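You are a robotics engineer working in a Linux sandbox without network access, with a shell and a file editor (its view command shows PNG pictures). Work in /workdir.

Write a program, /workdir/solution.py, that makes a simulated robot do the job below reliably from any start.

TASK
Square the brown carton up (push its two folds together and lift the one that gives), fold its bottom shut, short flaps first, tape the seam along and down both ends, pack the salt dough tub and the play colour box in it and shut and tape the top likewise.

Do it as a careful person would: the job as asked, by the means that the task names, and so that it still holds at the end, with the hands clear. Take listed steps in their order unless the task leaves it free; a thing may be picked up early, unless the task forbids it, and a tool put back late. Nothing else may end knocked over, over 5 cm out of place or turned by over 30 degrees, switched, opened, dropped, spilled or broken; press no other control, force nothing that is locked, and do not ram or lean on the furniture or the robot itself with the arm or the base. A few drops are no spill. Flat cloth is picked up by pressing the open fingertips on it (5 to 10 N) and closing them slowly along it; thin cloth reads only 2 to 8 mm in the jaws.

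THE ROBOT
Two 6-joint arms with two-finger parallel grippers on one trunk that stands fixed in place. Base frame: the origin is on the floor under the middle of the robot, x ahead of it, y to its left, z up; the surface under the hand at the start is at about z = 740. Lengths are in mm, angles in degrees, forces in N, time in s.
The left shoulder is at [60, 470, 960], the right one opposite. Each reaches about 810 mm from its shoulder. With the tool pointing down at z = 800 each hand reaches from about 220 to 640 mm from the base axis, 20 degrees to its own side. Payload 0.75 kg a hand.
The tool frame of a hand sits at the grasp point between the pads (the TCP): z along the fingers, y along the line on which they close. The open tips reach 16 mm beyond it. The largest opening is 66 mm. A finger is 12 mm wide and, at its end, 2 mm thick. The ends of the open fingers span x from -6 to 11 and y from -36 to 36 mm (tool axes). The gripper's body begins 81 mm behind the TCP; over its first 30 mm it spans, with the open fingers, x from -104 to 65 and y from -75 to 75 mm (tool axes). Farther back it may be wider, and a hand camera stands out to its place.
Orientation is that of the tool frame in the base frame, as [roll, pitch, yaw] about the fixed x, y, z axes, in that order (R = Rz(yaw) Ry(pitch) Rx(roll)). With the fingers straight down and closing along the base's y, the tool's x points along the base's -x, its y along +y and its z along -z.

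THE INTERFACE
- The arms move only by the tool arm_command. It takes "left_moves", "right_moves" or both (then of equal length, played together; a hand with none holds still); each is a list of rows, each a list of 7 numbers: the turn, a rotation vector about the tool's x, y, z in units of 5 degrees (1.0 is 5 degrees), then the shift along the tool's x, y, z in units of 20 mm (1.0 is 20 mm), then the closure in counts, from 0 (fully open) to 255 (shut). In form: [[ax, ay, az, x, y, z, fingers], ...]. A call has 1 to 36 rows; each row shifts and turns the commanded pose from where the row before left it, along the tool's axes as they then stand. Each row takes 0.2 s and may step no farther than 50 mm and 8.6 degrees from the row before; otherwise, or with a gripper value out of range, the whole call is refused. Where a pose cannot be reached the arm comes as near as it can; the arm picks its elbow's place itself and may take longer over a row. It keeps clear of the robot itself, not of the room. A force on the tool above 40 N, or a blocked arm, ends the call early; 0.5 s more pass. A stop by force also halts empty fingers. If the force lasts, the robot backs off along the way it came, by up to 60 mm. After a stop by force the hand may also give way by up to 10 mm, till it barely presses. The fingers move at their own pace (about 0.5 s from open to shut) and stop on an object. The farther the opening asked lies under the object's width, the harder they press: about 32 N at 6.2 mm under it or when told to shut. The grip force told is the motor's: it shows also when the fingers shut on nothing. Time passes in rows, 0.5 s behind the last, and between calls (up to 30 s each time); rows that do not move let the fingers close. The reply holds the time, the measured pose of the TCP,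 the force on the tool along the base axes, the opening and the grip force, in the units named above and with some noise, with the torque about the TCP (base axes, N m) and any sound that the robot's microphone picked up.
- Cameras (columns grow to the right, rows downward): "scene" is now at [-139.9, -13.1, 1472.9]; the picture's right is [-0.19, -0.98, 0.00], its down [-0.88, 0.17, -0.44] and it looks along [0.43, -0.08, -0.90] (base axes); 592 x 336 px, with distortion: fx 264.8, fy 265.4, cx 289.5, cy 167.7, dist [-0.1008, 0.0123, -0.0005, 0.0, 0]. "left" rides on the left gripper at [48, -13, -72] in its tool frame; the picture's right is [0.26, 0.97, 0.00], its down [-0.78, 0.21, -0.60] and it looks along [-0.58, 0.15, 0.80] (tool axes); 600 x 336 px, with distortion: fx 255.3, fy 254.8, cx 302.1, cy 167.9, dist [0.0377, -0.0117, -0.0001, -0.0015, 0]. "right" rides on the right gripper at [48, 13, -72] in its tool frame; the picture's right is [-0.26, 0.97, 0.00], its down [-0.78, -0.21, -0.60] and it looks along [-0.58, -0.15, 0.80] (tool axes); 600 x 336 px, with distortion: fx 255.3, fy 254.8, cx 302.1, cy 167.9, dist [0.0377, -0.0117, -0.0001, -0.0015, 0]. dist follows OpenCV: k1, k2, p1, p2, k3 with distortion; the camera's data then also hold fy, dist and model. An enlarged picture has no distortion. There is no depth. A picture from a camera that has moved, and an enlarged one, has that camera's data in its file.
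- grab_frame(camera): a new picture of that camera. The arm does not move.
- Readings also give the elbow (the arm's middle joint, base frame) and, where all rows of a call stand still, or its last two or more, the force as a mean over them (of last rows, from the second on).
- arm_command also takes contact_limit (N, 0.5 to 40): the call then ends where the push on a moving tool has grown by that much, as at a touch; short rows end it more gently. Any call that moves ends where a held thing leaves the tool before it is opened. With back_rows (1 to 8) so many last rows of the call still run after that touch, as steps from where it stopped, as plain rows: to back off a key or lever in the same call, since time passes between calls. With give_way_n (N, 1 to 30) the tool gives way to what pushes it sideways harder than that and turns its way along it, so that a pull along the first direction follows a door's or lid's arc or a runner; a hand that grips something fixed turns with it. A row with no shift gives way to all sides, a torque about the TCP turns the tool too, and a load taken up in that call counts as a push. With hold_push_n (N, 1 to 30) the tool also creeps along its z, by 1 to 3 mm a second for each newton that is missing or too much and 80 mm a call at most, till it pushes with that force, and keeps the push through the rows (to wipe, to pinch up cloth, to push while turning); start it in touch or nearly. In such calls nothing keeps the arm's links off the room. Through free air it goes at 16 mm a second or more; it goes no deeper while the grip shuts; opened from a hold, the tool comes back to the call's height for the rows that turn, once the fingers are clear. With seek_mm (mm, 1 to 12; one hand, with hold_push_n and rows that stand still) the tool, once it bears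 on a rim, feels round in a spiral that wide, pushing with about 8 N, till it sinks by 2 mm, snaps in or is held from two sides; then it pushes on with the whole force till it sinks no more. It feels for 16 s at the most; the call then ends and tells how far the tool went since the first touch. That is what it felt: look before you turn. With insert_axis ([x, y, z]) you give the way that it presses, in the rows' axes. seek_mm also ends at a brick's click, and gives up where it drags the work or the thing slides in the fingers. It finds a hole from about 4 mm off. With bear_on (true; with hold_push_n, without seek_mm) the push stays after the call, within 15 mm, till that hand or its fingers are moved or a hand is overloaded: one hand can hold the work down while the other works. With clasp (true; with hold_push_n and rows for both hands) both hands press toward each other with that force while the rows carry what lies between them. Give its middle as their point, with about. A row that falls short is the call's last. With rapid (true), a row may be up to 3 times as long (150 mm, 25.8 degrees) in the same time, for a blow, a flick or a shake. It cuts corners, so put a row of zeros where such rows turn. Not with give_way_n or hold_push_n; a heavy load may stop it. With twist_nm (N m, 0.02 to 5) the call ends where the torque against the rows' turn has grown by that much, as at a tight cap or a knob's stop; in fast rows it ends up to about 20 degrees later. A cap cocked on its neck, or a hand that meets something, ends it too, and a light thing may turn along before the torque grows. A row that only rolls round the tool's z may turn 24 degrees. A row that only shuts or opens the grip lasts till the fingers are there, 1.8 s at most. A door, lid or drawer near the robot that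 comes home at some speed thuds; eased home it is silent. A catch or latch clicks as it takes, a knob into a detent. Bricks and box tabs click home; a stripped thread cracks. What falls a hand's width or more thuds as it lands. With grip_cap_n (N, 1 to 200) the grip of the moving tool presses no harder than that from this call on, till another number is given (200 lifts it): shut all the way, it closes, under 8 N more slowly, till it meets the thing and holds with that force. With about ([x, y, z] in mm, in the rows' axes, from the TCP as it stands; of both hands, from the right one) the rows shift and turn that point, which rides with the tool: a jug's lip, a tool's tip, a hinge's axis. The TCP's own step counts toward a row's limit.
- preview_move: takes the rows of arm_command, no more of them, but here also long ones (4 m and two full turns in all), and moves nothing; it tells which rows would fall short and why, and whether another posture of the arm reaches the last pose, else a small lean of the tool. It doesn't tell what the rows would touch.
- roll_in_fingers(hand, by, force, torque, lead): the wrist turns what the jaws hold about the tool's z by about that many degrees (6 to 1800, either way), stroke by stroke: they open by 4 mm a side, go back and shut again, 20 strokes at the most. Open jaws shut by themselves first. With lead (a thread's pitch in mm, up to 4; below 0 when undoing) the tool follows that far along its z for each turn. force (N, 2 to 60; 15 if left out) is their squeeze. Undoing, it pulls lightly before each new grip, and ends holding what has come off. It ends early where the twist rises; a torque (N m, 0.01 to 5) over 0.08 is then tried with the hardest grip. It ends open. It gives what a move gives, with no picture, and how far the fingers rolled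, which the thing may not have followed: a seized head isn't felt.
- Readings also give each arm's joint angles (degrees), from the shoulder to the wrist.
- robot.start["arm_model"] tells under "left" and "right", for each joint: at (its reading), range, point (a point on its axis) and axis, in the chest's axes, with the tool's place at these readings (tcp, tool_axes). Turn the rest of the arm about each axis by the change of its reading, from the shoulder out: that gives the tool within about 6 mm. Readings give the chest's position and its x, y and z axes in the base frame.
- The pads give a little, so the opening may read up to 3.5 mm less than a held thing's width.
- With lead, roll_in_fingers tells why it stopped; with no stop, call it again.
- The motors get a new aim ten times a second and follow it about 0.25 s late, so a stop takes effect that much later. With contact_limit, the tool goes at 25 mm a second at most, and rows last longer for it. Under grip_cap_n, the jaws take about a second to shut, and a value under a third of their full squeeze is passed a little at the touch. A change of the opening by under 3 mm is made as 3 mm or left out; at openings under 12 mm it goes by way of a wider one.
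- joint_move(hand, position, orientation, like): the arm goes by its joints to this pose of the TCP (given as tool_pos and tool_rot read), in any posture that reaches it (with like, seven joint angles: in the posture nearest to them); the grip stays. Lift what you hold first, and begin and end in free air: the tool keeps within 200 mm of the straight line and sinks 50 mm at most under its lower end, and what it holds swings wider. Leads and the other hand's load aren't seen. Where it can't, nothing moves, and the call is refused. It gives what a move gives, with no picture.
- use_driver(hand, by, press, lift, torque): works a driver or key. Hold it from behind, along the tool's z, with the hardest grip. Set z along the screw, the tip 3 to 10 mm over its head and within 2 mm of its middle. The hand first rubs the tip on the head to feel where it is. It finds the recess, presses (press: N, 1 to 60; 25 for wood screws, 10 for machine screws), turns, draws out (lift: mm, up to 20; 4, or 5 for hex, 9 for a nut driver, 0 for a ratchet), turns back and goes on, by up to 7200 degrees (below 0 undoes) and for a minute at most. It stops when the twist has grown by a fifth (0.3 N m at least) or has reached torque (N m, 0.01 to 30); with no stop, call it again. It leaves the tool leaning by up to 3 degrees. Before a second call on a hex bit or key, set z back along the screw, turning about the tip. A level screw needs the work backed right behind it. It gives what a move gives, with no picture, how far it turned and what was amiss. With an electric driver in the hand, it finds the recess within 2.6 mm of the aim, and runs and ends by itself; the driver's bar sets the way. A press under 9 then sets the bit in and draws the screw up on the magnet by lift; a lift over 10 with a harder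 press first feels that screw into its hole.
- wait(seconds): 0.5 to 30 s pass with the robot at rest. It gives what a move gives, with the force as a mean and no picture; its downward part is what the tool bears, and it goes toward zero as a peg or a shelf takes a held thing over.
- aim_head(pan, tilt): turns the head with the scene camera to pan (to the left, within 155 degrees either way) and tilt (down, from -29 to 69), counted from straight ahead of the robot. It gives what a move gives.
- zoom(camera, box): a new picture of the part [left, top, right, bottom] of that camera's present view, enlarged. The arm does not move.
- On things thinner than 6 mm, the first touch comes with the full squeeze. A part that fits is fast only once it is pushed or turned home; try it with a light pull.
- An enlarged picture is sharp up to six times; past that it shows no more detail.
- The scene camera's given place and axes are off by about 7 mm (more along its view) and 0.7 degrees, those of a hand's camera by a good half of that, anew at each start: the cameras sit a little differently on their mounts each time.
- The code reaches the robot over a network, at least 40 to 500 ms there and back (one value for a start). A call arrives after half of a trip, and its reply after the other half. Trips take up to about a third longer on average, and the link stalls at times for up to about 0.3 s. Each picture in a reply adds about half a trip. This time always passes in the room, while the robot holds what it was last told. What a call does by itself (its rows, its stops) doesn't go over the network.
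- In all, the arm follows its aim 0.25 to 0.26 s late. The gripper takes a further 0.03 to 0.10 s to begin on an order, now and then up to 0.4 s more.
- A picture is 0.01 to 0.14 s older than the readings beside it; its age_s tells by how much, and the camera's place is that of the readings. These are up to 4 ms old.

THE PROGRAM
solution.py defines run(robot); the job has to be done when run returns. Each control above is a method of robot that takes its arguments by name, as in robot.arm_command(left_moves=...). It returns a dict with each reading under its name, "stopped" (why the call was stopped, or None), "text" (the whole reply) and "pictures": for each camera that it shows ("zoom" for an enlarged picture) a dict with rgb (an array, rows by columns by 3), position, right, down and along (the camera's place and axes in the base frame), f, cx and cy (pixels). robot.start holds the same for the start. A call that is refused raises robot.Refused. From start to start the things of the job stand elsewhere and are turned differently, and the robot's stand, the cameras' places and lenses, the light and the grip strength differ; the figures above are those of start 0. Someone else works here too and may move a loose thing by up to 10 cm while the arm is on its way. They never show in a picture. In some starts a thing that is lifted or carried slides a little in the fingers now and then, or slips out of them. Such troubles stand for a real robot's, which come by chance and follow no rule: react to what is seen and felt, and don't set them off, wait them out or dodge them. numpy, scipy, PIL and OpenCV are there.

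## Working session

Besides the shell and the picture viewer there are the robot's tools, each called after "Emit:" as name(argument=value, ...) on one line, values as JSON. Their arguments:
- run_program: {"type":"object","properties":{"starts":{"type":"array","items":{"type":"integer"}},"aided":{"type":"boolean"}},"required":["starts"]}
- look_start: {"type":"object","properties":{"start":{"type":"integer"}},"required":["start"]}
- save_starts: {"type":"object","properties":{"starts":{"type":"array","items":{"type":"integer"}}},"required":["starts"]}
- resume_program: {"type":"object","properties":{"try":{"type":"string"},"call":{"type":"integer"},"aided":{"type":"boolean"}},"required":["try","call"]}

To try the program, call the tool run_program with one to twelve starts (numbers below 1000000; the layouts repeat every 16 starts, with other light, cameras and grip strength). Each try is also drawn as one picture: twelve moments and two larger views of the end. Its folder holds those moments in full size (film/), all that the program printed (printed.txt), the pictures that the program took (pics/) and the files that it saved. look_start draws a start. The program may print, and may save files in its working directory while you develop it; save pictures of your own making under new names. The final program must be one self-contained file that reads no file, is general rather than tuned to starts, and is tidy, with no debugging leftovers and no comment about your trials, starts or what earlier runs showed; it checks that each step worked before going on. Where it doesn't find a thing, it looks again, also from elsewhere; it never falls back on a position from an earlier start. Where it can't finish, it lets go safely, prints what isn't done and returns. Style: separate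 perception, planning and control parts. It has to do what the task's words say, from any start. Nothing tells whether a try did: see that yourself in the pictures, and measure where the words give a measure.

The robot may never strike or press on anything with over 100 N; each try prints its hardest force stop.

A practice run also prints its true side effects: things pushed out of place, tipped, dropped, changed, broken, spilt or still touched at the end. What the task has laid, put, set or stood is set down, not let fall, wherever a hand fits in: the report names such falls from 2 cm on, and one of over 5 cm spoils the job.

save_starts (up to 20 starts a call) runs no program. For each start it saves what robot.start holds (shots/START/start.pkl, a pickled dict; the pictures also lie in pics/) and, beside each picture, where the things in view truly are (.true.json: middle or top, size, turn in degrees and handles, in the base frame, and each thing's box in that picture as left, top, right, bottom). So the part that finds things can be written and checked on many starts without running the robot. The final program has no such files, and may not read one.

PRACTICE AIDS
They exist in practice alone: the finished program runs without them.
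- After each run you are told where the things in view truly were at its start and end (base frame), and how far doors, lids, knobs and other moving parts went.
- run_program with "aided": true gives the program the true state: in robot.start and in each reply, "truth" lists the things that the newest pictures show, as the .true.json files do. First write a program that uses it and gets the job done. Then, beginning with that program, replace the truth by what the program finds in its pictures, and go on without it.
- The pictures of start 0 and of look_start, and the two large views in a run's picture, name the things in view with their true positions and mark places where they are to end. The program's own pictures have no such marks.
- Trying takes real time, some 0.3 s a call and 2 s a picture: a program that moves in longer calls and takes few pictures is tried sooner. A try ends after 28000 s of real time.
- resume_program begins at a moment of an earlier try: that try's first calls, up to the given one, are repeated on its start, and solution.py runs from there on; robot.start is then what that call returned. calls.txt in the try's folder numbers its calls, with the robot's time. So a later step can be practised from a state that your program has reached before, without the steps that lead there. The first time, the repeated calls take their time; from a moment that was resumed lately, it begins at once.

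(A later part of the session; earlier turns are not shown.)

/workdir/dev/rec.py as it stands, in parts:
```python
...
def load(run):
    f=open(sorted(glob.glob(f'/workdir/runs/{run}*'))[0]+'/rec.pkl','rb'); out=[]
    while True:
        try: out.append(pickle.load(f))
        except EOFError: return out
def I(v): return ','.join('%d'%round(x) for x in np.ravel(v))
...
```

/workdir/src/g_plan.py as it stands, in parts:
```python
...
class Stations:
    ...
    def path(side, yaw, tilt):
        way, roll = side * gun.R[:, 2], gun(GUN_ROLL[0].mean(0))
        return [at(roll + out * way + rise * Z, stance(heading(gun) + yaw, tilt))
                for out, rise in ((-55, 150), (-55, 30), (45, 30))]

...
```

```bash
cd /workdir && python3 dev/rec.py 143_start121 158 209 lrf | cut -c1-150; echo; python3 dev/rec.py 143_start111 131 146 lrf | cut -c1-150
```

```text
158 lift_fold:1728 B410,-81,742,-1 L-8,99,-3 e-1,0,0 F8,8,-2 R-3,-197,55 e3,5,5 F-1,-13,-3 bw160 lw20
159 lift_fold:1728 B410,-81,742,-1 L-8,99,-3 e-2,0,0 F8,1,-2 R-3,-188,76 e2,4,5 F1,-8,-4 bw150 lw30
160 lift_fold:1728 B409,-81,742,-1 L-8,100,-3 e-3,0,0 F3,1,4 R-3,-170,100 e2,0,1 F5,-4,-1 bw138 lw42
161 lift_fold:1728 B410,-81,742,0 L-5,100,-3 e-1,1,0 F3,1,4 R-4,-140,126 e4,2,7 F1,-6,0 bw121 lw59
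162 lift_fold:1728 B410,-80,742,0 L-6,100,-3 e-1,1,0 F0,2,5 R-3,-105,143 e5,4,10 F-4,-8,5 bw105 lw75
163 lift_fold:1728 B410,-80,743,0 t1 L-6,100,-4 e-1,2,0 F-1,3,6 R-3,-72,147 e4,8,11 F-4,-7,8 
164 overbend:1748 B410,-80,744,0 L-6,100,-5 e-1,2,0 F-1,2,6 R-2,-79,143 e3,1,1 F-6,-9,1 bw95 lw85
165 overbend:1751 B409,-80,743,0 L-5,100,-4 e-1,2,0 F-1,3,7 R-2,-81,143 e2,0,-1 F2,0,4 bw96 lw84
166 overbend:1754 B413,-48,742,0 L-6,98,26 e2,3,-1 F7,-6,-7 R-9,-86,145 e-1,1,-4 F-5,-8,0 bw144 lw36
167 overbend:1755 B413,-48,742,0 L-5,215,196 e0,5,-1 F8,-3,-2 R-9,-86,145 e0,2,-4 F-5,-8,0 bw144 lw36
168 overbend:1758 B413,-48,742,0 L-5,215,196 e0,5,-1 F8,-5,-3 R-9,-85,145 e0,2,-4 F-4,-8,0 bw144 lw36
169 overbend:1758 B413,-48,742,0 L-6,215,196 e0,6,-1 F7,-3,-2 R-4,-65,142 e0,0,-4 F-5,-8,0 bw144 lw36
170 overbend:1758 B413,-48,742,0 L-6,215,196 e0,6,-1 F7,-4,-3 R3,-46,135 e2,-3,-4 F1,0,4 bw144 lw36
171 overbend:1758 B413,-48,742,0 L-6,215,196 e0,6,-1 F7,-3,-3 R8,-23,124 e2,-3,-5 F-1,3,3 bw144 lw36
172 overbend:1758 B413,-48,742,0 L-6,215,196 e0,6,-1 F7,-2,-3 R10,-5,113 e2,-2,-3 F-5,-8,2 bw144 lw36
173 overbend:1758 B413,-48,742,0 L-6,215,196 e0,6,-1 F7,-3,-2 R11,10,98 e4,-2,-2 F-4,-9,2 bw144 lw36
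174 overbend:1759 B413,-48,742,0 L-6,216,196 e0,6,-1 F4,-2,-3 R11,12,99 e4,-1,-1 F-4,-6,3 bw144 lw36
175 overbend:1761 B413,-48,742,0 L-6,216,196 e-1,7,-1 F4,-2,-1 R-6,-93,189 e3,-1,4 F6,11,-1 bw144 lw36
176 rest:1584 B413,-48,742,0 L-6,216,196 e-1,7,-1 F4,-2,-1 R-5,-94,189 e3,-1,4 F6,8,0 bw144 lw36
177 rest:1585 B413,-48,742,0 L-83,392,248 e0,4,0 F6,-2,1 R-83,-350,250 e0,2,2 F6,3,1 bw144
178 rest:1587 B413,-48,742,0 L-84,390,248 e-1,2,0 F-6,4,-2 R-84,-350,250 e-1,2,2 F5,2,0 bw144
179 rest:1587 B413,-48,742,0 L-84,390,248 e0,0,0 F-5,4,-3 R-84,-351,249 e-1,1,1 F-5,0,-2 bw144
180 attempt:1770 B413,-48,742,0 L-84,390,248 e0,0,0 F-5,4,-3 R-84,-351,249 e0,0,0 F-5,0,-2 bw144
181 lift_fold:1700 B413,-48,742,0 L-7,122,168 e0,0,0 F-7,6,1 R-12,-189,166 e1,1,1 F-5,-5,0 bw144 lw36
182 lift_fold:1701 B413,-48,742,0 L-7,113,22 e0,0,2 F-6,5,5 R-13,-190,102 e-1,0,-1 F1,0,3 bw144 lw36
183 lift_fold:1703 B413,-48,742,0 L-7,112,-3 e0,-1,-23 F0,-1,-1 R-14,-190,102 e-2,1,-1 F-2,-1,0 bw144 lw36 STOP
184 lift_fold:1708 B413,-48,742,0 L-6,111,-3 e1,7,0 F-10,12,12 R-10,-183,94 e3,0,5 F-6,-5,1 bw144 lw36
185 lift_fold:1708 B413,-48,742,0 L-6,111,-3 e1,7,0 F-10,10,10 R-9,-182,89 e3,1,5 F-6,-5,0 bw144 lw36
186 lift_fold:1713 B413,-44,742,-1 L-6,104,-3 e3,10,0 F-7,12,9 R-6,-180,89 e3,0,5 F-6,-6,2 bw144 lw36
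187 lift_fold:1723 B413,-43,742,-1 L-6,100,-3 e3,7,0 F3,2,5 R-7,-180,88 e3,2,4 F-6,-7,2 bw144 lw36
188 lift_fold:1724 B413,-43,742,-1 L-6,99,-3 e3,6,0 F4,3,8 R-6,-180,89 e3,2,5 F-7,-10,3 bw144 lw36
189 lift_fold:1728 B411,-41,742,1 L-5,99,-3 e-2,3,0 F8,-1,-4 R-7,-175,94 e6,-2,5 F-2,-10,1 bw141 lw39
190 lift_fold:1728 B411,-41,742,1 L-5,100,-3 e-1,4,0 F0,6,8 R-5,-144,123 e7,0,13 F-1,-7,6 bw124 lw56
191 lift_fold:1728 B412,-41,742,1 L-6,100,-3 e-1,4,0 F1,5,9 R-6,-105,143 e6,6,20 F-7,-10,21 bw105 lw75
192 lift_fold:1728 B412,-41,743,1 t1 L-6,100,-4 e-1,4,0 F0,5,9 R-6,-71,148 e5,11,21 F-4,-6,14 
193 overbend:1748 B411,-41,744,1 t1 L-5,100,-5 e-1,3,0 F-2,6,10 R-8,-81,143 e0,1,2 F-6,-8,0 bw96 lw84
194 overbend:1751 B411,-41,744,1 t1 L-5,100,-5 e-1,3,0 F-1,5,10 R-9,-82,143 e-1,0,0 F2,1,4 bw97 lw83
195 overbend:1754 B410,-31,742,0 L-5,118,25 e-1,4,-2 F6,-5,-7 R-9,-66,146 e-3,1,-3 F-6,-9,-1 bw141 lw39
196 overbend:1755 B410,-31,742,0 L-2,231,196 e0,2,-1 F0,-1,-5 R-9,-66,146 e-3,2,-3 F-4,-9,0 bw141 lw39
197 overbend:1758 B410,-31,742,0 L-2,231,196 e0,2,-1 F0,0,-5 R-8,-66,146 e-3,2,-3 F-4,-8,1 bw141 lw39
198 overbend:1758 B410,-31,742,0 L-2,231,197 e0,2,-1 F0,0,-5 R-3,-44,144 e-1,1,-3 F-6,-9,0 bw141 lw39
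199 overbend:1758 B410,-31,742,0 L-2,231,197 e0,2,0 F0,-1,-4 R5,-25,136 e1,-3,-3 F0,1,4 bw141 lw39
200 overbend:1758 B410,-31,742,0 L-1,231,197 e0,2,0 F0,0,-5 R9,-3,126 e0,-3,-4 F0,0,4 bw141 lw39
201 overbend:1758 B410,-31,742,0 L-1,231,198 e1,2,1 F1,1,-4 R12,15,116 e1,-2,0 F-6,-10,1 bw141 lw39
202 overbend:1758 B410,-31,742,0 L-1,231,198 e1,2,1 F1,0,-4 R12,31,102 e2,-1,1 F-5,-10,2 bw141 lw39
203 overbend:1759 B410,-31,742,0 L0,231,199 e2,2,2 F2,-1,-3 R13,32,102 e2,0,2 F-3,-7,2 bw141 lw39
204 overbend:1761 B410,-31,742,0 L0,231,200 e2,2,3 F1,-1,-3 R-3,-72,191 e2,0,7 F7,10,0 bw141 lw39
205 rest:1584 B410,-31,742,0 L0,231,200 e2,2,3 F1,-2,-3 R-4,-72,191 e2,0,7 F6,10,-1 bw141 lw39
206 rest:1585 B410,-31,742,0 L-81,375,247 e-1,4,-1 F8,-2,2 R-78,-368,252 e2,1,4 F7,3,2 bw141
207 rest:1587 B410,-31,742,0 L-82,373,247 e-2,2,-1 F-5,3,-2 R-79,-369,253 e1,0,5 F6,2,0 bw141
208 attempt:1770 B410,-31,742,0 L-82,373,247 e0,0,0 F-5,3,-2 R-79,-369,253 e1,0,5 F6,2,0 bw141
209 lift_fold:1700 B410,-31,742,0 L-7,123,168 e0,0,0 F-7,6,0 R-9,-185,171 e3,1,6 F-6,-5,0 bw141 lw39

131 lift_fold:1728 B413,-41,742,0 L-2,101,-2 e1,2,0 F0,15,4 R-4,-201,43 e2,5,6 F1,-13,-3 bw165 lw15
132 lift_fold:1728 B413,-41,742,0 L-2,101,-2 e1,1,0 F3,18,5 R-4,-201,44 e2,5,7 F0,-15,-3 bw164 lw16
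133 lift_fold:1728 B412,-42,742,0 L-2,100,-2 e-1,0,0 F2,12,3 R-4,-197,56 e1,4,5 F-1,-14,-3 bw159 lw21
134 lift_fold:1728 B411,-43,742,0 L-2,101,-2 e-1,0,0 F4,7,3 R-3,-187,77 e1,3,5 F0,-8,-3 bw150 lw30
135 lift_fold:1728 B411,-44,742,0 L-1,101,-2 e-1,-1,0 F2,4,8 R-3,-169,102 e0,-2,2 F6,-5,0 bw137 lw43
136 lift_fold:1728 B412,-44,742,0 L-3,102,-2 e-1,-1,0 F2,1,6 R-1,-139,128 e3,0,8 F-1,-8,2 bw121 lw59
137 lift_fold:1728 B413,-44,742,0 L-3,102,-2 e-1,0,0 F3,1,6 R-1,-101,145 e3,4,11 F-6,-11,11 bw104 lw76
138 lift_fold:1728 B413,-44,743,0 t1 L-4,102,-3 e-1,0,0 F-1,1,6 R-2,-71,149 e2,5,12 F-4,-8,8 
139 overbend:1748 B413,-44,743,0 t1 L-4,102,-3 e-1,0,0 F0,2,7 R0,-77,145 e3,-1,2 F-4,-10,1 bw94 lw86
140 overbend:1751 B413,-44,743,0 L-4,102,-3 e-1,0,0 F0,1,6 R-1,-77,144 e2,-1,0 F6,4,5 bw94 lw86
141 overbend:1754 B412,-38,742,0 L-1,127,24 e1,2,-4 F6,-4,-7 R-1,-57,149 e1,0,0 F-6,-11,3 bw87 lw93
142 overbend:1755 B412,-38,742,0 L-2,240,195 e-1,1,-3 F0,-1,-5 R-1,-57,149 e1,0,0 F-5,-9,3 bw86 lw94
143 overbend:1758 B412,-38,742,0 L-2,240,195 e-1,1,-2 F0,-1,-6 R0,-57,149 e1,0,0 F-5,-10,4 bw86 lw94
144 overbend:1758 B412,-38,742,0 L-1,240,196 e-1,1,-2 F0,-2,-5 R3,-35,148 e1,0,2 F-5,-9,3 bw78 lw102
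145 overbend:1758 B412,-38,742,0 L-1,240,196 e-1,1,-2 F1,-1,-5 R9,-11,142 e1,1,3 F0,2,6 bw69 lw111
146 overbend:1758 B412,-38,742,0 L-1,240,196 e-1,1,-1 F1,-2,-5 R14,12,133 e1,2,4 F0,2,7 bw60 lw120
```

```bash
cd /workdir && cat > dev/hand.py <<'E'
"""statistics of the handover in overbend"""
import sys; sys.path.insert(0,'/workdir/dev')
from rec import *
for d in sorted(glob.glob('/workdir/runs/*/rec.pkl')):
    run=d.split('/')[-2]
    if len(sys.argv)>1 and not any(run.startswith(a) for a in sys.argv[1:]): continue
    R=[]; f=open(d,'rb')
    while len(R)<420:
        try: R.append(pickle.load(f))
        except Exception: break
    groups=[]; cur=None
    for r in R:
        if isinstance(r,dict) and any(s.startswith('overbend') for s in r['stack']):
            if cur is None: cur=[]; groups.append(cur)
            cur.append(r)
        else: cur=None
    for g in groups:
        lw=lambda r:next((v for v in (r['truth'].get('brown carton left wall',{}).get('now'),r['truth'].get('brown carton right wall',{}).get('now')) if v is not None),np.nan)
        y=lambda r:r['truth'].get('brown carton',{}).get('centre',[0,np.nan])[1]
        print(run,g[0]['n'],'lw',I(np.nan_to_num([lw(r) for r in g[:11]])),'slide',I(np.nan_to_num([y(r)-y(g[0]) for r in g[1:7]])),'Fz',I([r['arms']['right']['F'][2] for r in g[:7]]))
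E
python3 dev/hand.py 140 141 142 143
```

```text
140_start19 148 lw 84,85,95,95,95,104,113,122,132,135,135 slide 0,0,1,1,1,1 Fz 2,6,6,5,6,6,9
140_start21 263 lw 86,85,37,37,37,37,37,37,37,37,37 slide -1,32,32,32,32,32 Fz 5,-3,1,0,0,0,3
140_start21 294 lw 90,90,99,99,99,108,116,125,135,135,135 slide 0,1,1,1,1,1 Fz 7,0,7,5,5,5,8
140_start26 135 lw 85,85,94,94,94,103,112,120,129,135,135 slide -1,1,1,1,1,1 Fz 1,1,3,4,5,4,9
140_start38 105 lw 86,86,95,95,95,104,113,122,133,135,135 slide 0,1,1,1,1,1 Fz 4,3,6,6,7,5,9
140_start73 152 lw 86,86,95,96,96,105,113,122,132,135,135 slide 0,0,0,0,0,0 Fz 2,6,6,6,6,6,9
141_start16 133 lw 87,86,95,96,96,105,113,122,131,135,135 slide 0,1,1,1,1,1 Fz 4,6,4,5,5,4,6
141_start17 132 lw 87,87,97,97,97,105,114,124,133,135,135 slide 0,0,0,0,0,0 Fz 2,10,7,6,6,5,8
141_start18 183 lw 88,88,97,97,97,106,114,124,135,135,135 slide 0,1,1,1,1,1 Fz 7,10,5,6,6,7,9
141_start20 117 lw 86,87,97,97,97,106,114,123,132,135,135 slide 0,0,0,0,0,0 Fz 3,9,6,6,6,5,8
141_start29 177 lw 91,91,100,100,100,109,117,125,134,135,135 slide 0,1,1,1,1,2 Fz 4,8,3,4,4,3,4
141_start37 162 lw 88,88,97,97,97,106,114,123,133,135,135 slide 0,0,1,1,1,1 Fz 7,9,4,5,5,6,8
142_start103 218 lw 88,87,96,96,96,105,114,123,132,135,135 slide 0,0,0,0,0,0 Fz 4,8,5,4,5,4,8
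142_start104 117 lw 86,86,96,97,97,105,114,122,132,135,135 slide 0,1,1,1,1,1 Fz 3,8,6,6,6,6,8
142_start105 152 lw 86,86,93,94,94,102,110,119,128,135,135 slide 0,7,7,7,7,7 Fz 1,7,3,4,3,4,8
142_start106 165 lw 86,85,95,96,96,104,113,122,133,135,135 slide 0,0,0,0,0,0 Fz 7,11,6,7,7,7,10
142_start107 153 lw 87,87,96,97,97,106,114,123,132,135,135 slide 0,1,1,1,1,1 Fz 4,10,6,6,5,5,8
142_start108 105 lw 86,85,95,95,95,104,112,122,134,135,135 slide 0,0,0,0,0,0 Fz 6,10,6,8,7,8,10
142_start109 147 lw 88,87,97,97,97,106,114,123,133,135,135 slide 0,0,0,0,0,0 Fz 4,8,6,6,6,4,8
142_start110 219 lw 86,86,95,96,96,105,113,122,131,135,135 slide 0,1,1,1,1,1 Fz 3,8,4,4,5,4,7
143_start111 139 lw 86,86,93,94,94,102,111,120,129,135,135 slide 0,6,6,6,6,6 Fz 1,5,3,3,4,3,6
143_start112 135 lw 87,87,96,97,97,105,114,122,132,135,135 slide 0,0,0,0,0,0 Fz 4,6,4,4,3,4,8
143_start113 133 lw 84,85,94,94,94,103,112,120,130,135,135 slide 0,2,2,2,2,2 Fz 1,8,3,3,3,4,7
143_start114 136 lw 87,87,96,96,97,105,114,123,133,135,135 slide 0,1,1,1,1,1 Fz 7,10,6,6,6,5,8
143_start115 136 lw 85,86,95,96,96,104,113,122,131,135,135 slide 0,0,0,0,0,0 Fz 2,7,5,4,4,5,8
143_start116 116 lw 86,87,96,96,96,105,114,124,135,135,135 slide 0,0,0,0,0,0 Fz 4,10,6,7,6,6,9
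143_start117 134 lw 87,87,96,97,97,106,114,122,134,135,135 slide 0,0,0,0,0,0 Fz 8,11,7,8,7,6,10
143_start118 104 lw 88,88,97,98,98,106,115,126,135,135,135 slide 0,0,0,0,0,0 Fz 6,10,7,6,5,7,7
143_start121 164 lw 85,84,36,36,36,36,36,36,36,36,36 slide 0,32,32,32,32,32 Fz 1,4,0,0,0,0,4
143_start121 193 lw 84,83,39,39,39,39,39,39,39,39,39 slide 0,10,10,10,10,10 Fz 0,4,-1,0,1,0,4
143_start121 222 lw 82,82,39,39,39,39,39,39,39,39,39 slide 0,19,19,19,19,19 Fz 0,2,-1,0,1,0,3
143_start121 250 lw 80,78,40,40,40,40,40,40,40,40,40 slide 0,4,4,4,4,4 Fz 0,2,0,0,0,-1,3
143_start121 279 lw 78,74,74,40,40,40,40,40,40,40,40 slide 0,31,24,24,24,24 Fz -1,-1,1,0,0,0,3
143_start121 325 lw 77,66,68,68,68,68,73,42,42,42,42 slide 2,8,8,9,29,42 Fz -2,0,-2,-2,-1,0,1
```

```bash
cd /workdir && ls && grep -n "def " src/h_job.py && cat dev/hand.py
```

```text
__pycache__
bak
dev
pics
runs
shots
solution.py
src
start0
view
13:    def __init__(self, robot):
20:    def persist(self, attempt, tries, trouble, *arms):
34:    def back_off(self, *arms):
55:    def give_up(self):
65:    def calibrate(self):
82:    def survey(self):
91:    def room(self, *without, carton=None):
95:    def find(self, thing):
110:    def rest(self, *arms):
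121:    def pick(self, arm, thing, bites):
143:    def holds(self, arm, thing):
146:    def check_hold(self, arm, thing):
150:    def let_go(self, arm, opening=66):
155:    def set_down(self, arm, pose):
160:    def packing_station(self, thing, place):
165:    def park(self, thing):
167:        def attempt(count):
176:            def ease(spot):
192:    def make_room(self):
198:    def slide_carton(self):
202:        def attempt(_):
223:    def lift_fold(self, place, angle, height):
245:        def squeeze(angle, force):
269:    def overbend(self, place, angle, furthest):
294:    def square_up(self):
298:        def attempt(count):
316:    def raise_carton(self, place, goal):
336:    def stand_up(self):
340:        def attempt(count):
352:    def felt(self, arm):
356:    def drag(self, arm, side, goal):
370:    def leave_flap(self, arm, side, angle):
375:    def crease_short_flaps(self, lower):
390:    def fold_short_flaps(self):
394:        def near(angle, reach, force=0.0):
399:        def far(angle, reach, force=0.0, across=-36, tilt=None, lean=0):
419:    def fold_long_flaps(self):
423:        def shut_finger(angle, reach, force=0.0):
428:        def outer_finger(angle, reach, force=0.0):
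461:    def flaps_held(self):
464:    def hold_flaps(self, lower):
477:    def fold_flaps(self, lower):
479:        def attempt(count):
492:    def topple_gun(self, gun):
500:    def fetch_gun(self, gun):
520:    def find_gun(self):
522:        def attempt(_):
539:    def grip_gun(self):
558:    def take_gun(self):
570:    def show_gun(self):
585:    def return_gun(self):
602:    def tidy_gun(self):
604:        def attempt(count):
612:    def roll(self, along, height, lean, forward=0.0, down=0.0, step=6):
622:    def catch_tape(self):
640:    def tape_far_edge(self, light, firm):
654:    def roll_on_top(self, along, top, lean, force):
663:    def make_way(self):
675:    def tape_seam(self, wall, top):
688:    def tape_near_end(self, top):
709:    def lay_tape(self):
721:    def ready_gun(self, lower):
723:        def attempt(_):
734:    def taped(self):
746:    def tape(self, lower):
748:        def attempt(_):
758:    def clasp(self, clasp, share=0.0, out=0.0, rise=0.0, drift=None, **options):
766:    def spread(self, clasp):
771:    def carry(self, route):
794:    def see_carton(self, upper, lower, *elsewhere):
803:    def bring(self, station, upper, lower, leeway=0.0):
805:        def attempt(count):
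819:    def flip(self):
823:        def attempt(count):
832:    def stow(self, thing):
848:    def pack(self, thing):
850:        def attempt(count):
861:    def steps(self):
"""statistics of the handover in overbend"""
import sys; sys.path.insert(0,'/workdir/dev')
from rec import *
for d in sorted(glob.glob('/workdir/runs/*/rec.pkl')):
    run=d.split('/')[-2]
    if len(sys.argv)>1 and not any(run.startswith(a) for a in sys.argv[1:]): continue
    R=[]; f=open(d,'rb')
    while len(R)<420:
        try: R.append(pickle.load(f))
        except Exception: break
    groups=[]; cur=None
    for r in R:
        if isinstance(r,dict) and any(s.startswith('overbend') for s in r['stack']):
            if cur is None: cur=[]; groups.append(cur)
            cur.append(r)
        else: cur=None
    for g in groups:
        lw=lambda r:next((v for v in (r['truth'].get('brown carton left wall',{}).get('now'),r['truth'].get('brown carton right wall',{}).get('now')) if v is not None),np.nan)
        y=lambda r:r['truth'].get('brown carton',{}).get('centre',[0,np.nan])[1]
        print(run,g[0]['n'],'lw',I(np.nan_to_num([lw(r) for r in g[:11]])),'slide',I(np.nan_to_num([y(r)-y(g[0]) for r in g[1:7]])),'Fz',I([r['arms']['right']['F'][2] for r in g[:7]]))
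```

```bash
cd /workdir && sed -n 1,330p src/h_job.py
```

```text
# ======================================================================== the job

GRIP_FORCE = 20
# The jaws' openings that tell that a thing is held.
WIDTHS = {TUB: (46, 60), BOX: (37, 51), GUN: (16, 28), FALLEN_GUN: (16, 28), FLAT_CARTON: (0.8, 9)}


class Job:
    """The steps of the job, each with its check."""

    def __init__(self, robot):
        self.rig = Rig(robot)
        self.left, self.right = self.arms = self.rig.left, self.rig.right
        self.eyes = Eyes(self.rig)
        self.places, self.carton, self.floor = {}, None, {self.left: 0.0, self.right: 0.0}
        self.taken, self.gun_home, self.gun_fell, self.hold = {}, None, False, None

    def persist(self, attempt, tries, trouble, *arms):
        """Repeat an attempt till it tells that its aim is reached. After a stop, these hands or both back off first."""
        stopped = False
        for count in range(tries):
            try:
                if stopped:
                    self.back_off(*(arms or self.arms))
                    stopped = False
                if attempt(count):
                    return
            except Stopped:
                stopped = True
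        raise Failed(trouble)

    def back_off(self, *arms):
        """Put back whatever these hands hold, and take them to rest."""
        ways = {arm: -Z if arm.push[2] < -7 else arm.aim.R[:, 2] for arm in arms}
        for arm in arms:
            thing, grip = self.taken.get(arm, (None, None))
            if thing is GUN and self.holds(arm, GUN):
                self.return_gun()
                continue
            arm.push, self.gun_fell = np.zeros(3), self.gun_fell or thing is GUN
            if thing in (TUB, BOX) and self.holds(arm, thing):
                lift = max(arm.aim.p[2] + 40, TABLE + LID + RIM + 60) - grip.p[2]
                self.rig.move({arm: arm.aim + (grip.p[2] + lift - arm.aim.p[2]) * Z}, step=15)
                self.rig.travel({arm: grip + lift * Z}, step=20)
                self.set_down(arm, grip)
            elif thing in (FLAT_CARTON, FALLEN_GUN):
                self.rig.touch(arm, 15)
            if thing is not None:
                self.let_go(arm, min(66, arm.opening + 14))
        self.rig.move({arm: arm.aim - 30 * ways[arm] for arm in arms}, step=15)
        self.rest(*arms)

    def give_up(self):
        """Let go of everything safely, as far as that can be done."""
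        for _ in range(3):
            try:
                return self.back_off(*self.arms)
            except (Failed, self.rig.robot.Refused):
                continue

    # ---- getting to know the room

    def calibrate(self):
        """Take pictures from many sides, to learn where the hands and the cameras truly are."""
        rig, eyes = self.rig, self.eyes
        for arm in self.arms:
            rig.swing(arm, posture(arm.hand, ASIDE))
        rig.call('aim_head', pan=0, tilt=52)
        shots = [eyes.shot('scene', (x, y, x + 210, y + 119)) for x, y in ((190, 60), (190, 140), (60, 80), (320, 90))]
        for shift in (0, 6):
            for arm in self.arms:
                for q in VIEWPOINTS:
                    rig.swing(arm, posture(arm.hand, q - vec(shift, shift, 0, 0, 0, 0)))
                    shots.append(eyes.shot(arm.hand))
                rig.swing(arm, posture(arm.hand, ASIDE))
            if eyes.calibrate(shots):
                return rig.set_zeros(eyes.calibration)
        raise Failed('the cameras show too little to place the hands by')

    def survey(self):
        for thing in (FLAT_CARTON, GUN, TUB, BOX):
            self.find(thing)
        self.map = self.eyes.table_map(self.places)
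        self.eyes.note_backdrop(self.map)
        self.stations = Stations(self.room(*self.places), self.places[GUN])
        for arm in self.arms:
            self.rig.swing(arm, REST[arm.hand])

    def room(self, *without, carton=None):
        places = {thing: place for thing, place in self.places.items() if thing not in without}
        return Room(self.map, places, carton or self.carton)

    def find(self, thing):
        """Find a thing on the table: from the head, and failing that from the hands."""
        place = self.eyes.find(thing, near=self.places.get(thing))
        for arm, q in product(self.arms, VIEWPOINTS[[4, 5]]):
            if place is None and arm not in self.taken and not arm.push.any():
                back = arm.aim
                self.rig.grip(arm, OPEN)
                self.rig.swing(arm, posture(arm.hand, q))
                place = self.eyes.find(thing, arm.hand) or self.eyes.find(thing)
                self.rig.swing(arm, back)
        if place is None:
            raise Failed(f'the {thing.name} is not to be seen')
        self.places[thing] = place
        return place

    def rest(self, *arms):
        """Raise these hands and take them out of the head's sight of the work."""
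        for arm in arms:
            arm.push, arm.trim = np.zeros(3), np.zeros(6)
        self.rig.move({arm: arm.aim + max(0, (930 if self.carton else 900) - arm.aim(TIP)[2]) * Z for arm in arms})
        self.rig.travel({arm: REST[arm.hand] for arm in arms})
        for arm in arms:
            self.rig.resync(arm)

    # ---- taking and setting down the tub and the box

    def pick(self, arm, thing, bites):
        """Grip the tub or the box where it stands. Gives the bite that was taken."""
        rig, place = self.rig, self.places[thing]
        arm.closure = OPEN
        for _ in range(4):
            ease, bite, yaw = best_grip(self.room(thing, FLAT_CARTON), arm.hand, thing, place, bites)
            if ease < -16:
                raise Stopped(f'the {thing.name} stands out of reach')
            rig.travel({arm: bite.viewpoint(place, yaw)})
            before, place = place, self.eyes.find(thing, arm.hand, place) or self.find(thing)
            self.places[thing] = place
            if np.linalg.norm(place.p - before.p) < 15:
                break
        grip = bite.grip(place, yaw + wrap(heading(place) - heading(before), 180))
        rig.move({arm: [grip + HOVER, grip + 45 * Z]})
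        rig.move({arm: grip}, step=5, contact_limit=20)
        rig.settle(arm)
        self.taken[arm] = thing, grip
        rig.grip(arm, SHUT, grip_cap_n=GRIP_FORCE)
        self.check_hold(arm, thing)
        return bite

    def holds(self, arm, thing):
        return WIDTHS[thing][0] < arm.opening < WIDTHS[thing][1]

    def check_hold(self, arm, thing):
        if not self.holds(arm, thing):
            raise Stopped(f'the {thing.name} is not in the hand')

    def let_go(self, arm, opening=66):
        arm.push, arm.load = np.zeros(3), Load()
        self.rig.grip(arm, closure(opening), grip_cap_n=200)
        self.taken.pop(arm, None)

    def set_down(self, arm, pose):
        """Lower what the hand holds till it stands."""
        self.rig.move({arm: pose + 12 * Z}, step=12)
        self.rig.touch(arm, 28)

    def packing_station(self, thing, place):
        """The best place for the open carton while a thing is packed from where it stands, and the ease of that."""
        ease = lambda carton: packing_ease(self.room(thing, FLAT_CARTON, carton=carton), thing, place)
        return first_good([self.stations.packing + vec(0, -shift, LID) for shift in (0, 20, 40, 55)], ease, 11)

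    def park(self, thing):
        """Stand the tub or the box where the left hand can take it for packing, and out of the way till then."""
        def attempt(count):
            place, room, slack = self.find(thing), self.room(thing, FLAT_CARTON), 5 * count
            out_of_the_way = self.carton is not None or parking_margin(room, self.stations, thing, place) > 2 - slack
            if out_of_the_way and self.packing_station(thing, place)[1] > max(1, 5 - slack):
                return True
            arm = first_good(self.arms, lambda arm: best_grip(room, arm.hand, thing, place, PARKING[thing])[0], 0)[0]
            bite = self.pick(arm, thing, PARKING[thing])
            place, room = self.places[thing], self.room(thing)

            def ease(spot):
                setting = best_grip(room, arm.hand, thing, spot, [bite])[0] + 5
                if arm is self.right or setting < 0:
                    return setting
                return min(setting, self.packing_station(thing, spot)[1])
            spot = first_good(spots(room, self.stations, thing, place, midway=arm is self.right) + [place], ease, 10)[0]
            grip = bite.grip(spot, best_grip(room, arm.hand, thing, spot, [bite])[2])
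            lift = carrying_height(self.room(thing, FLAT_CARTON), thing, place, spot) * Z
            self.rig.move({arm: arm.aim + lift}, step=15)
            self.rig.travel({arm: grip + lift}, step=20)
            self.set_down(arm, grip)
            self.places[thing] = spot
            self.let_go(arm)
            self.rest(arm)
        self.persist(attempt, 7, f'the {thing.name} cannot be moved out of the way')

    def make_room(self):
        self.park(TUB)
        self.park(BOX)

    # ---- squaring the carton up

    def slide_carton(self):
        """Slide the flat carton, under the fingertips, to where both hands can work on it."""
        rig, goal = self.rig, self.stations.squaring

        def attempt(_):
            place = self.find(FLAT_CARTON)
            if np.linalg.norm(place.p - goal.p) < 18 and abs(wrap(heading(place))) < 5:
                return True
            room = self.room(FLAT_CARTON)
            route = sliding_route(room, place, goal)
            grips = {rig.arms[hand]: grip for hand, grip in sliding_grips(room, [place] + route).items()}
            for arm in grips:
                arm.closure = OPEN
            rig.travel({arm: place * grip + 120 * Z for arm, grip in grips.items()})
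            rig.move({arm: place * grip + 15 * Z for arm, grip in grips.items()})
            if all(rig.touch(arm, 30) for arm in grips):
                grips = {arm: grip + (arm.aim.p - (place * grip).p) * Z for arm, grip in grips.items()}
                for pose in route:
                    for arm, grip in grips.items():
                        way = (pose * grip).p - arm.aim.p
                        arm.push = (way / max(np.linalg.norm(way), 5) * 4.5 - 11 * Z) / len(grips)
                    rig.move({arm: pose * grip for arm, grip in grips.items()}, step=8, spin=2, ease=False)
            self.rest(*grips)
        self.persist(attempt, 7, 'the flat carton cannot be slid into reach of both hands')

    def lift_fold(self, place, angle, height):
        """Push the carton's two folds together and lift the right one. Gives its place once its walls stand."""
        rig, left, right = self.rig, self.left, self.right
        left.closure, right.closure = SHUT, OPEN
        floor = {left: 0.0, right: 0.0}
        prop = lambda y, rise=0.0, angle=0.0: fold_prop(place, y, floor[left] + rise, angle)
        lifter = lambda angle, out=0.0, rise=0.0: fold_lifter(place, angle, height, out, floor[right] + rise)
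        rig.travel({left: prop(125, 170), right: lifter(angle, 14, 170 - raised(angle)[2])})
        rig.move({left: prop(115, 22), right: lifter(angle, 14, 14)})
        for arm, point in [(left, TIP), (right, OUTER)][:2 if angle == FLAT else 1]:
            rig.touch(arm, 40)
            floor[arm] = self.floor[arm] = arm.point(point)[2] - TABLE
        left.push = -3 * Z
        wanted = lifter(angle)(OUTER)[2]
        for _ in range(4):
            rig.move({left: prop(106), right: [lifter(angle, 14, -6), lifter(angle, 14), lifter(angle, 7)]}, step=8)
            error = right.point(OUTER)[2] - wanted
            if abs(error) < 0.5:
                break
            floor[right] -= error
        rig.move({left: prop(LENGTH / 2), right: lifter(angle)}, step=8)

        def squeeze(angle, force):
            way = unit(LENGTH * Y - raised(angle)) * force
            left.push = place.R @ vec(0, -way[1], -3)
            right.push = place.R @ (way - np.interp(angle, (20, 45), (0, 1.5)) * Z)
            rig.move({left: [prop(LENGTH / 2, angle=angle)] * 2, right: [lifter(angle)] * 2}, step=8, spin=3)
            span = lambda one, other: np.linalg.norm(one(TIP) - other(OUTER))
            return span(left.pose, right.pose) - span(left.aim, right.aim)

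        squeeze(angle, 3)
        first, path = squeeze(angle, 6), [angle]
        place = place + place.R @ Y * (place.inverse()(left.point())[1] - LENGTH / 2 - 1)
        for step, force in (stage for stage in SQUEEZE if stage[0] > angle):
            path.append(step)
            if not -16 < squeeze(step, force) < first + (5.5 if step <= 30 else 20):
                break
        else:
            return place
        for step in sorted(set(path[:-1]), reverse=True):
            squeeze(step, 4)
        left.push, right.push = np.zeros(3), np.zeros(3)
        rig.move({left: left.aim + place.R @ vec(0, 8, 16), right: right.aim - place.R @ Y * 15}, step=6)
        rig.move({left: left.aim + place.R @ vec(0, 70, 150), right: right.aim + 120 * Z})
        return None

    def overbend(self, place, angle, furthest):
        """Lean the walls far past upright by a fingertip on top, so that they spring back to square."""
        rig, left, right = self.rig, self.left, self.right
        propped, right.closure = left.push.any(), OPEN
        top = lambda angle, rise: top_presser(place, angle, rise)
        if not propped:
            rig.travel({right: top(angle, 60)})
            rig.move({right: top(angle, 12)})
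        right.push = place.R @ vec(0, 2, -4)
        rig.move({right: top(angle, -2)}, step=4, spin=2)
        rise = right.point(INNER)[2] - top(angle, 0)(INNER)[2]
        right.push = place.R @ vec(0, 2, -8)
        rig.move({right: [top(angle, rise + 3), top(angle, rise), top(angle, rise)]})
        if propped:
            left.push = np.zeros(3)
            rig.move({left: left.aim + place.R @ vec(0, 28, 30), right: top(97, rise)}, step=6, spin=2)
            rig.move({left: [left.aim + place.R @ shift for shift in (vec(0, 22, 60), vec(0, 115, 170))]})
        for step in np.linspace(97, furthest, 6):
            right.push = place.R @ vec(0, np.interp(step, (90, 120), (2.5, 0)), -np.interp(step, (100, 140), (8, 4)))
            rig.move({right: top(step, rise)}, step=8, spin=3)
        rig.call('wait', seconds=6)
        right.push = np.zeros(3)
        rig.move({right: [top(step, rise + 0.15 * (furthest - step)) for step in np.linspace(furthest, 100, 4)[1:]]
                  + [top(95, 35)]}, step=10, spin=4)

    def square_up(self):
        """Open the flat carton to a tube, and see that its walls stay square by themselves."""
        heights, furthest = (6.1, 6.9, 5.3, 7.7, 6.1, 4.5, 6.9, 5.3, 8.5, 6.1), 141

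        def attempt(count):
            nonlocal furthest
            place, angle = self.eyes.tube(self.places[FLAT_CARTON])
            if place is None or angle < 13:
                self.slide_carton()
                place, angle = self.places[FLAT_CARTON], FLAT
            self.places[FLAT_CARTON] = place
            if abs(angle - 90) < 6:
                return True
            if angle < 76:
                place, angle = self.lift_fold(place, angle, heights[count] if angle == FLAT else -2), 87
            else:
                furthest += 0.8 * (90 - angle)
            if place is not None:
                self.overbend(place, angle, furthest)
            self.rest(*self.arms)
        self.persist(attempt, len(heights), 'the carton does not stay square')

    def raise_carton(self, place, goal):
        """Take the lying carton by its upper bottom flap and stand it on its head."""
        rig, arm = self.rig, self.right
        level = as_standing(place) * flap_pinch()
        grip = level.turned(place.R @ Y * 18, level(TIP))
        arm.closure = OPEN
        rig.swing(arm, grip - 60 * grip.R[:, 2] + 90 * Z)
        rig.move({arm: grip - 50 * grip.R[:, 2]})
        rig.settle(arm)
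        rig.move({arm: grip}, step=10)
        self.taken[arm] = FLAT_CARTON, grip
        rig.grip(arm, SHUT)
        self.check_hold(arm, FLAT_CARTON)
        rig.move({arm: [pose * flap_pinch() for pose in raising_route(place, goal)]}, step=12, spin=4)
        rig.settle(arm)
```

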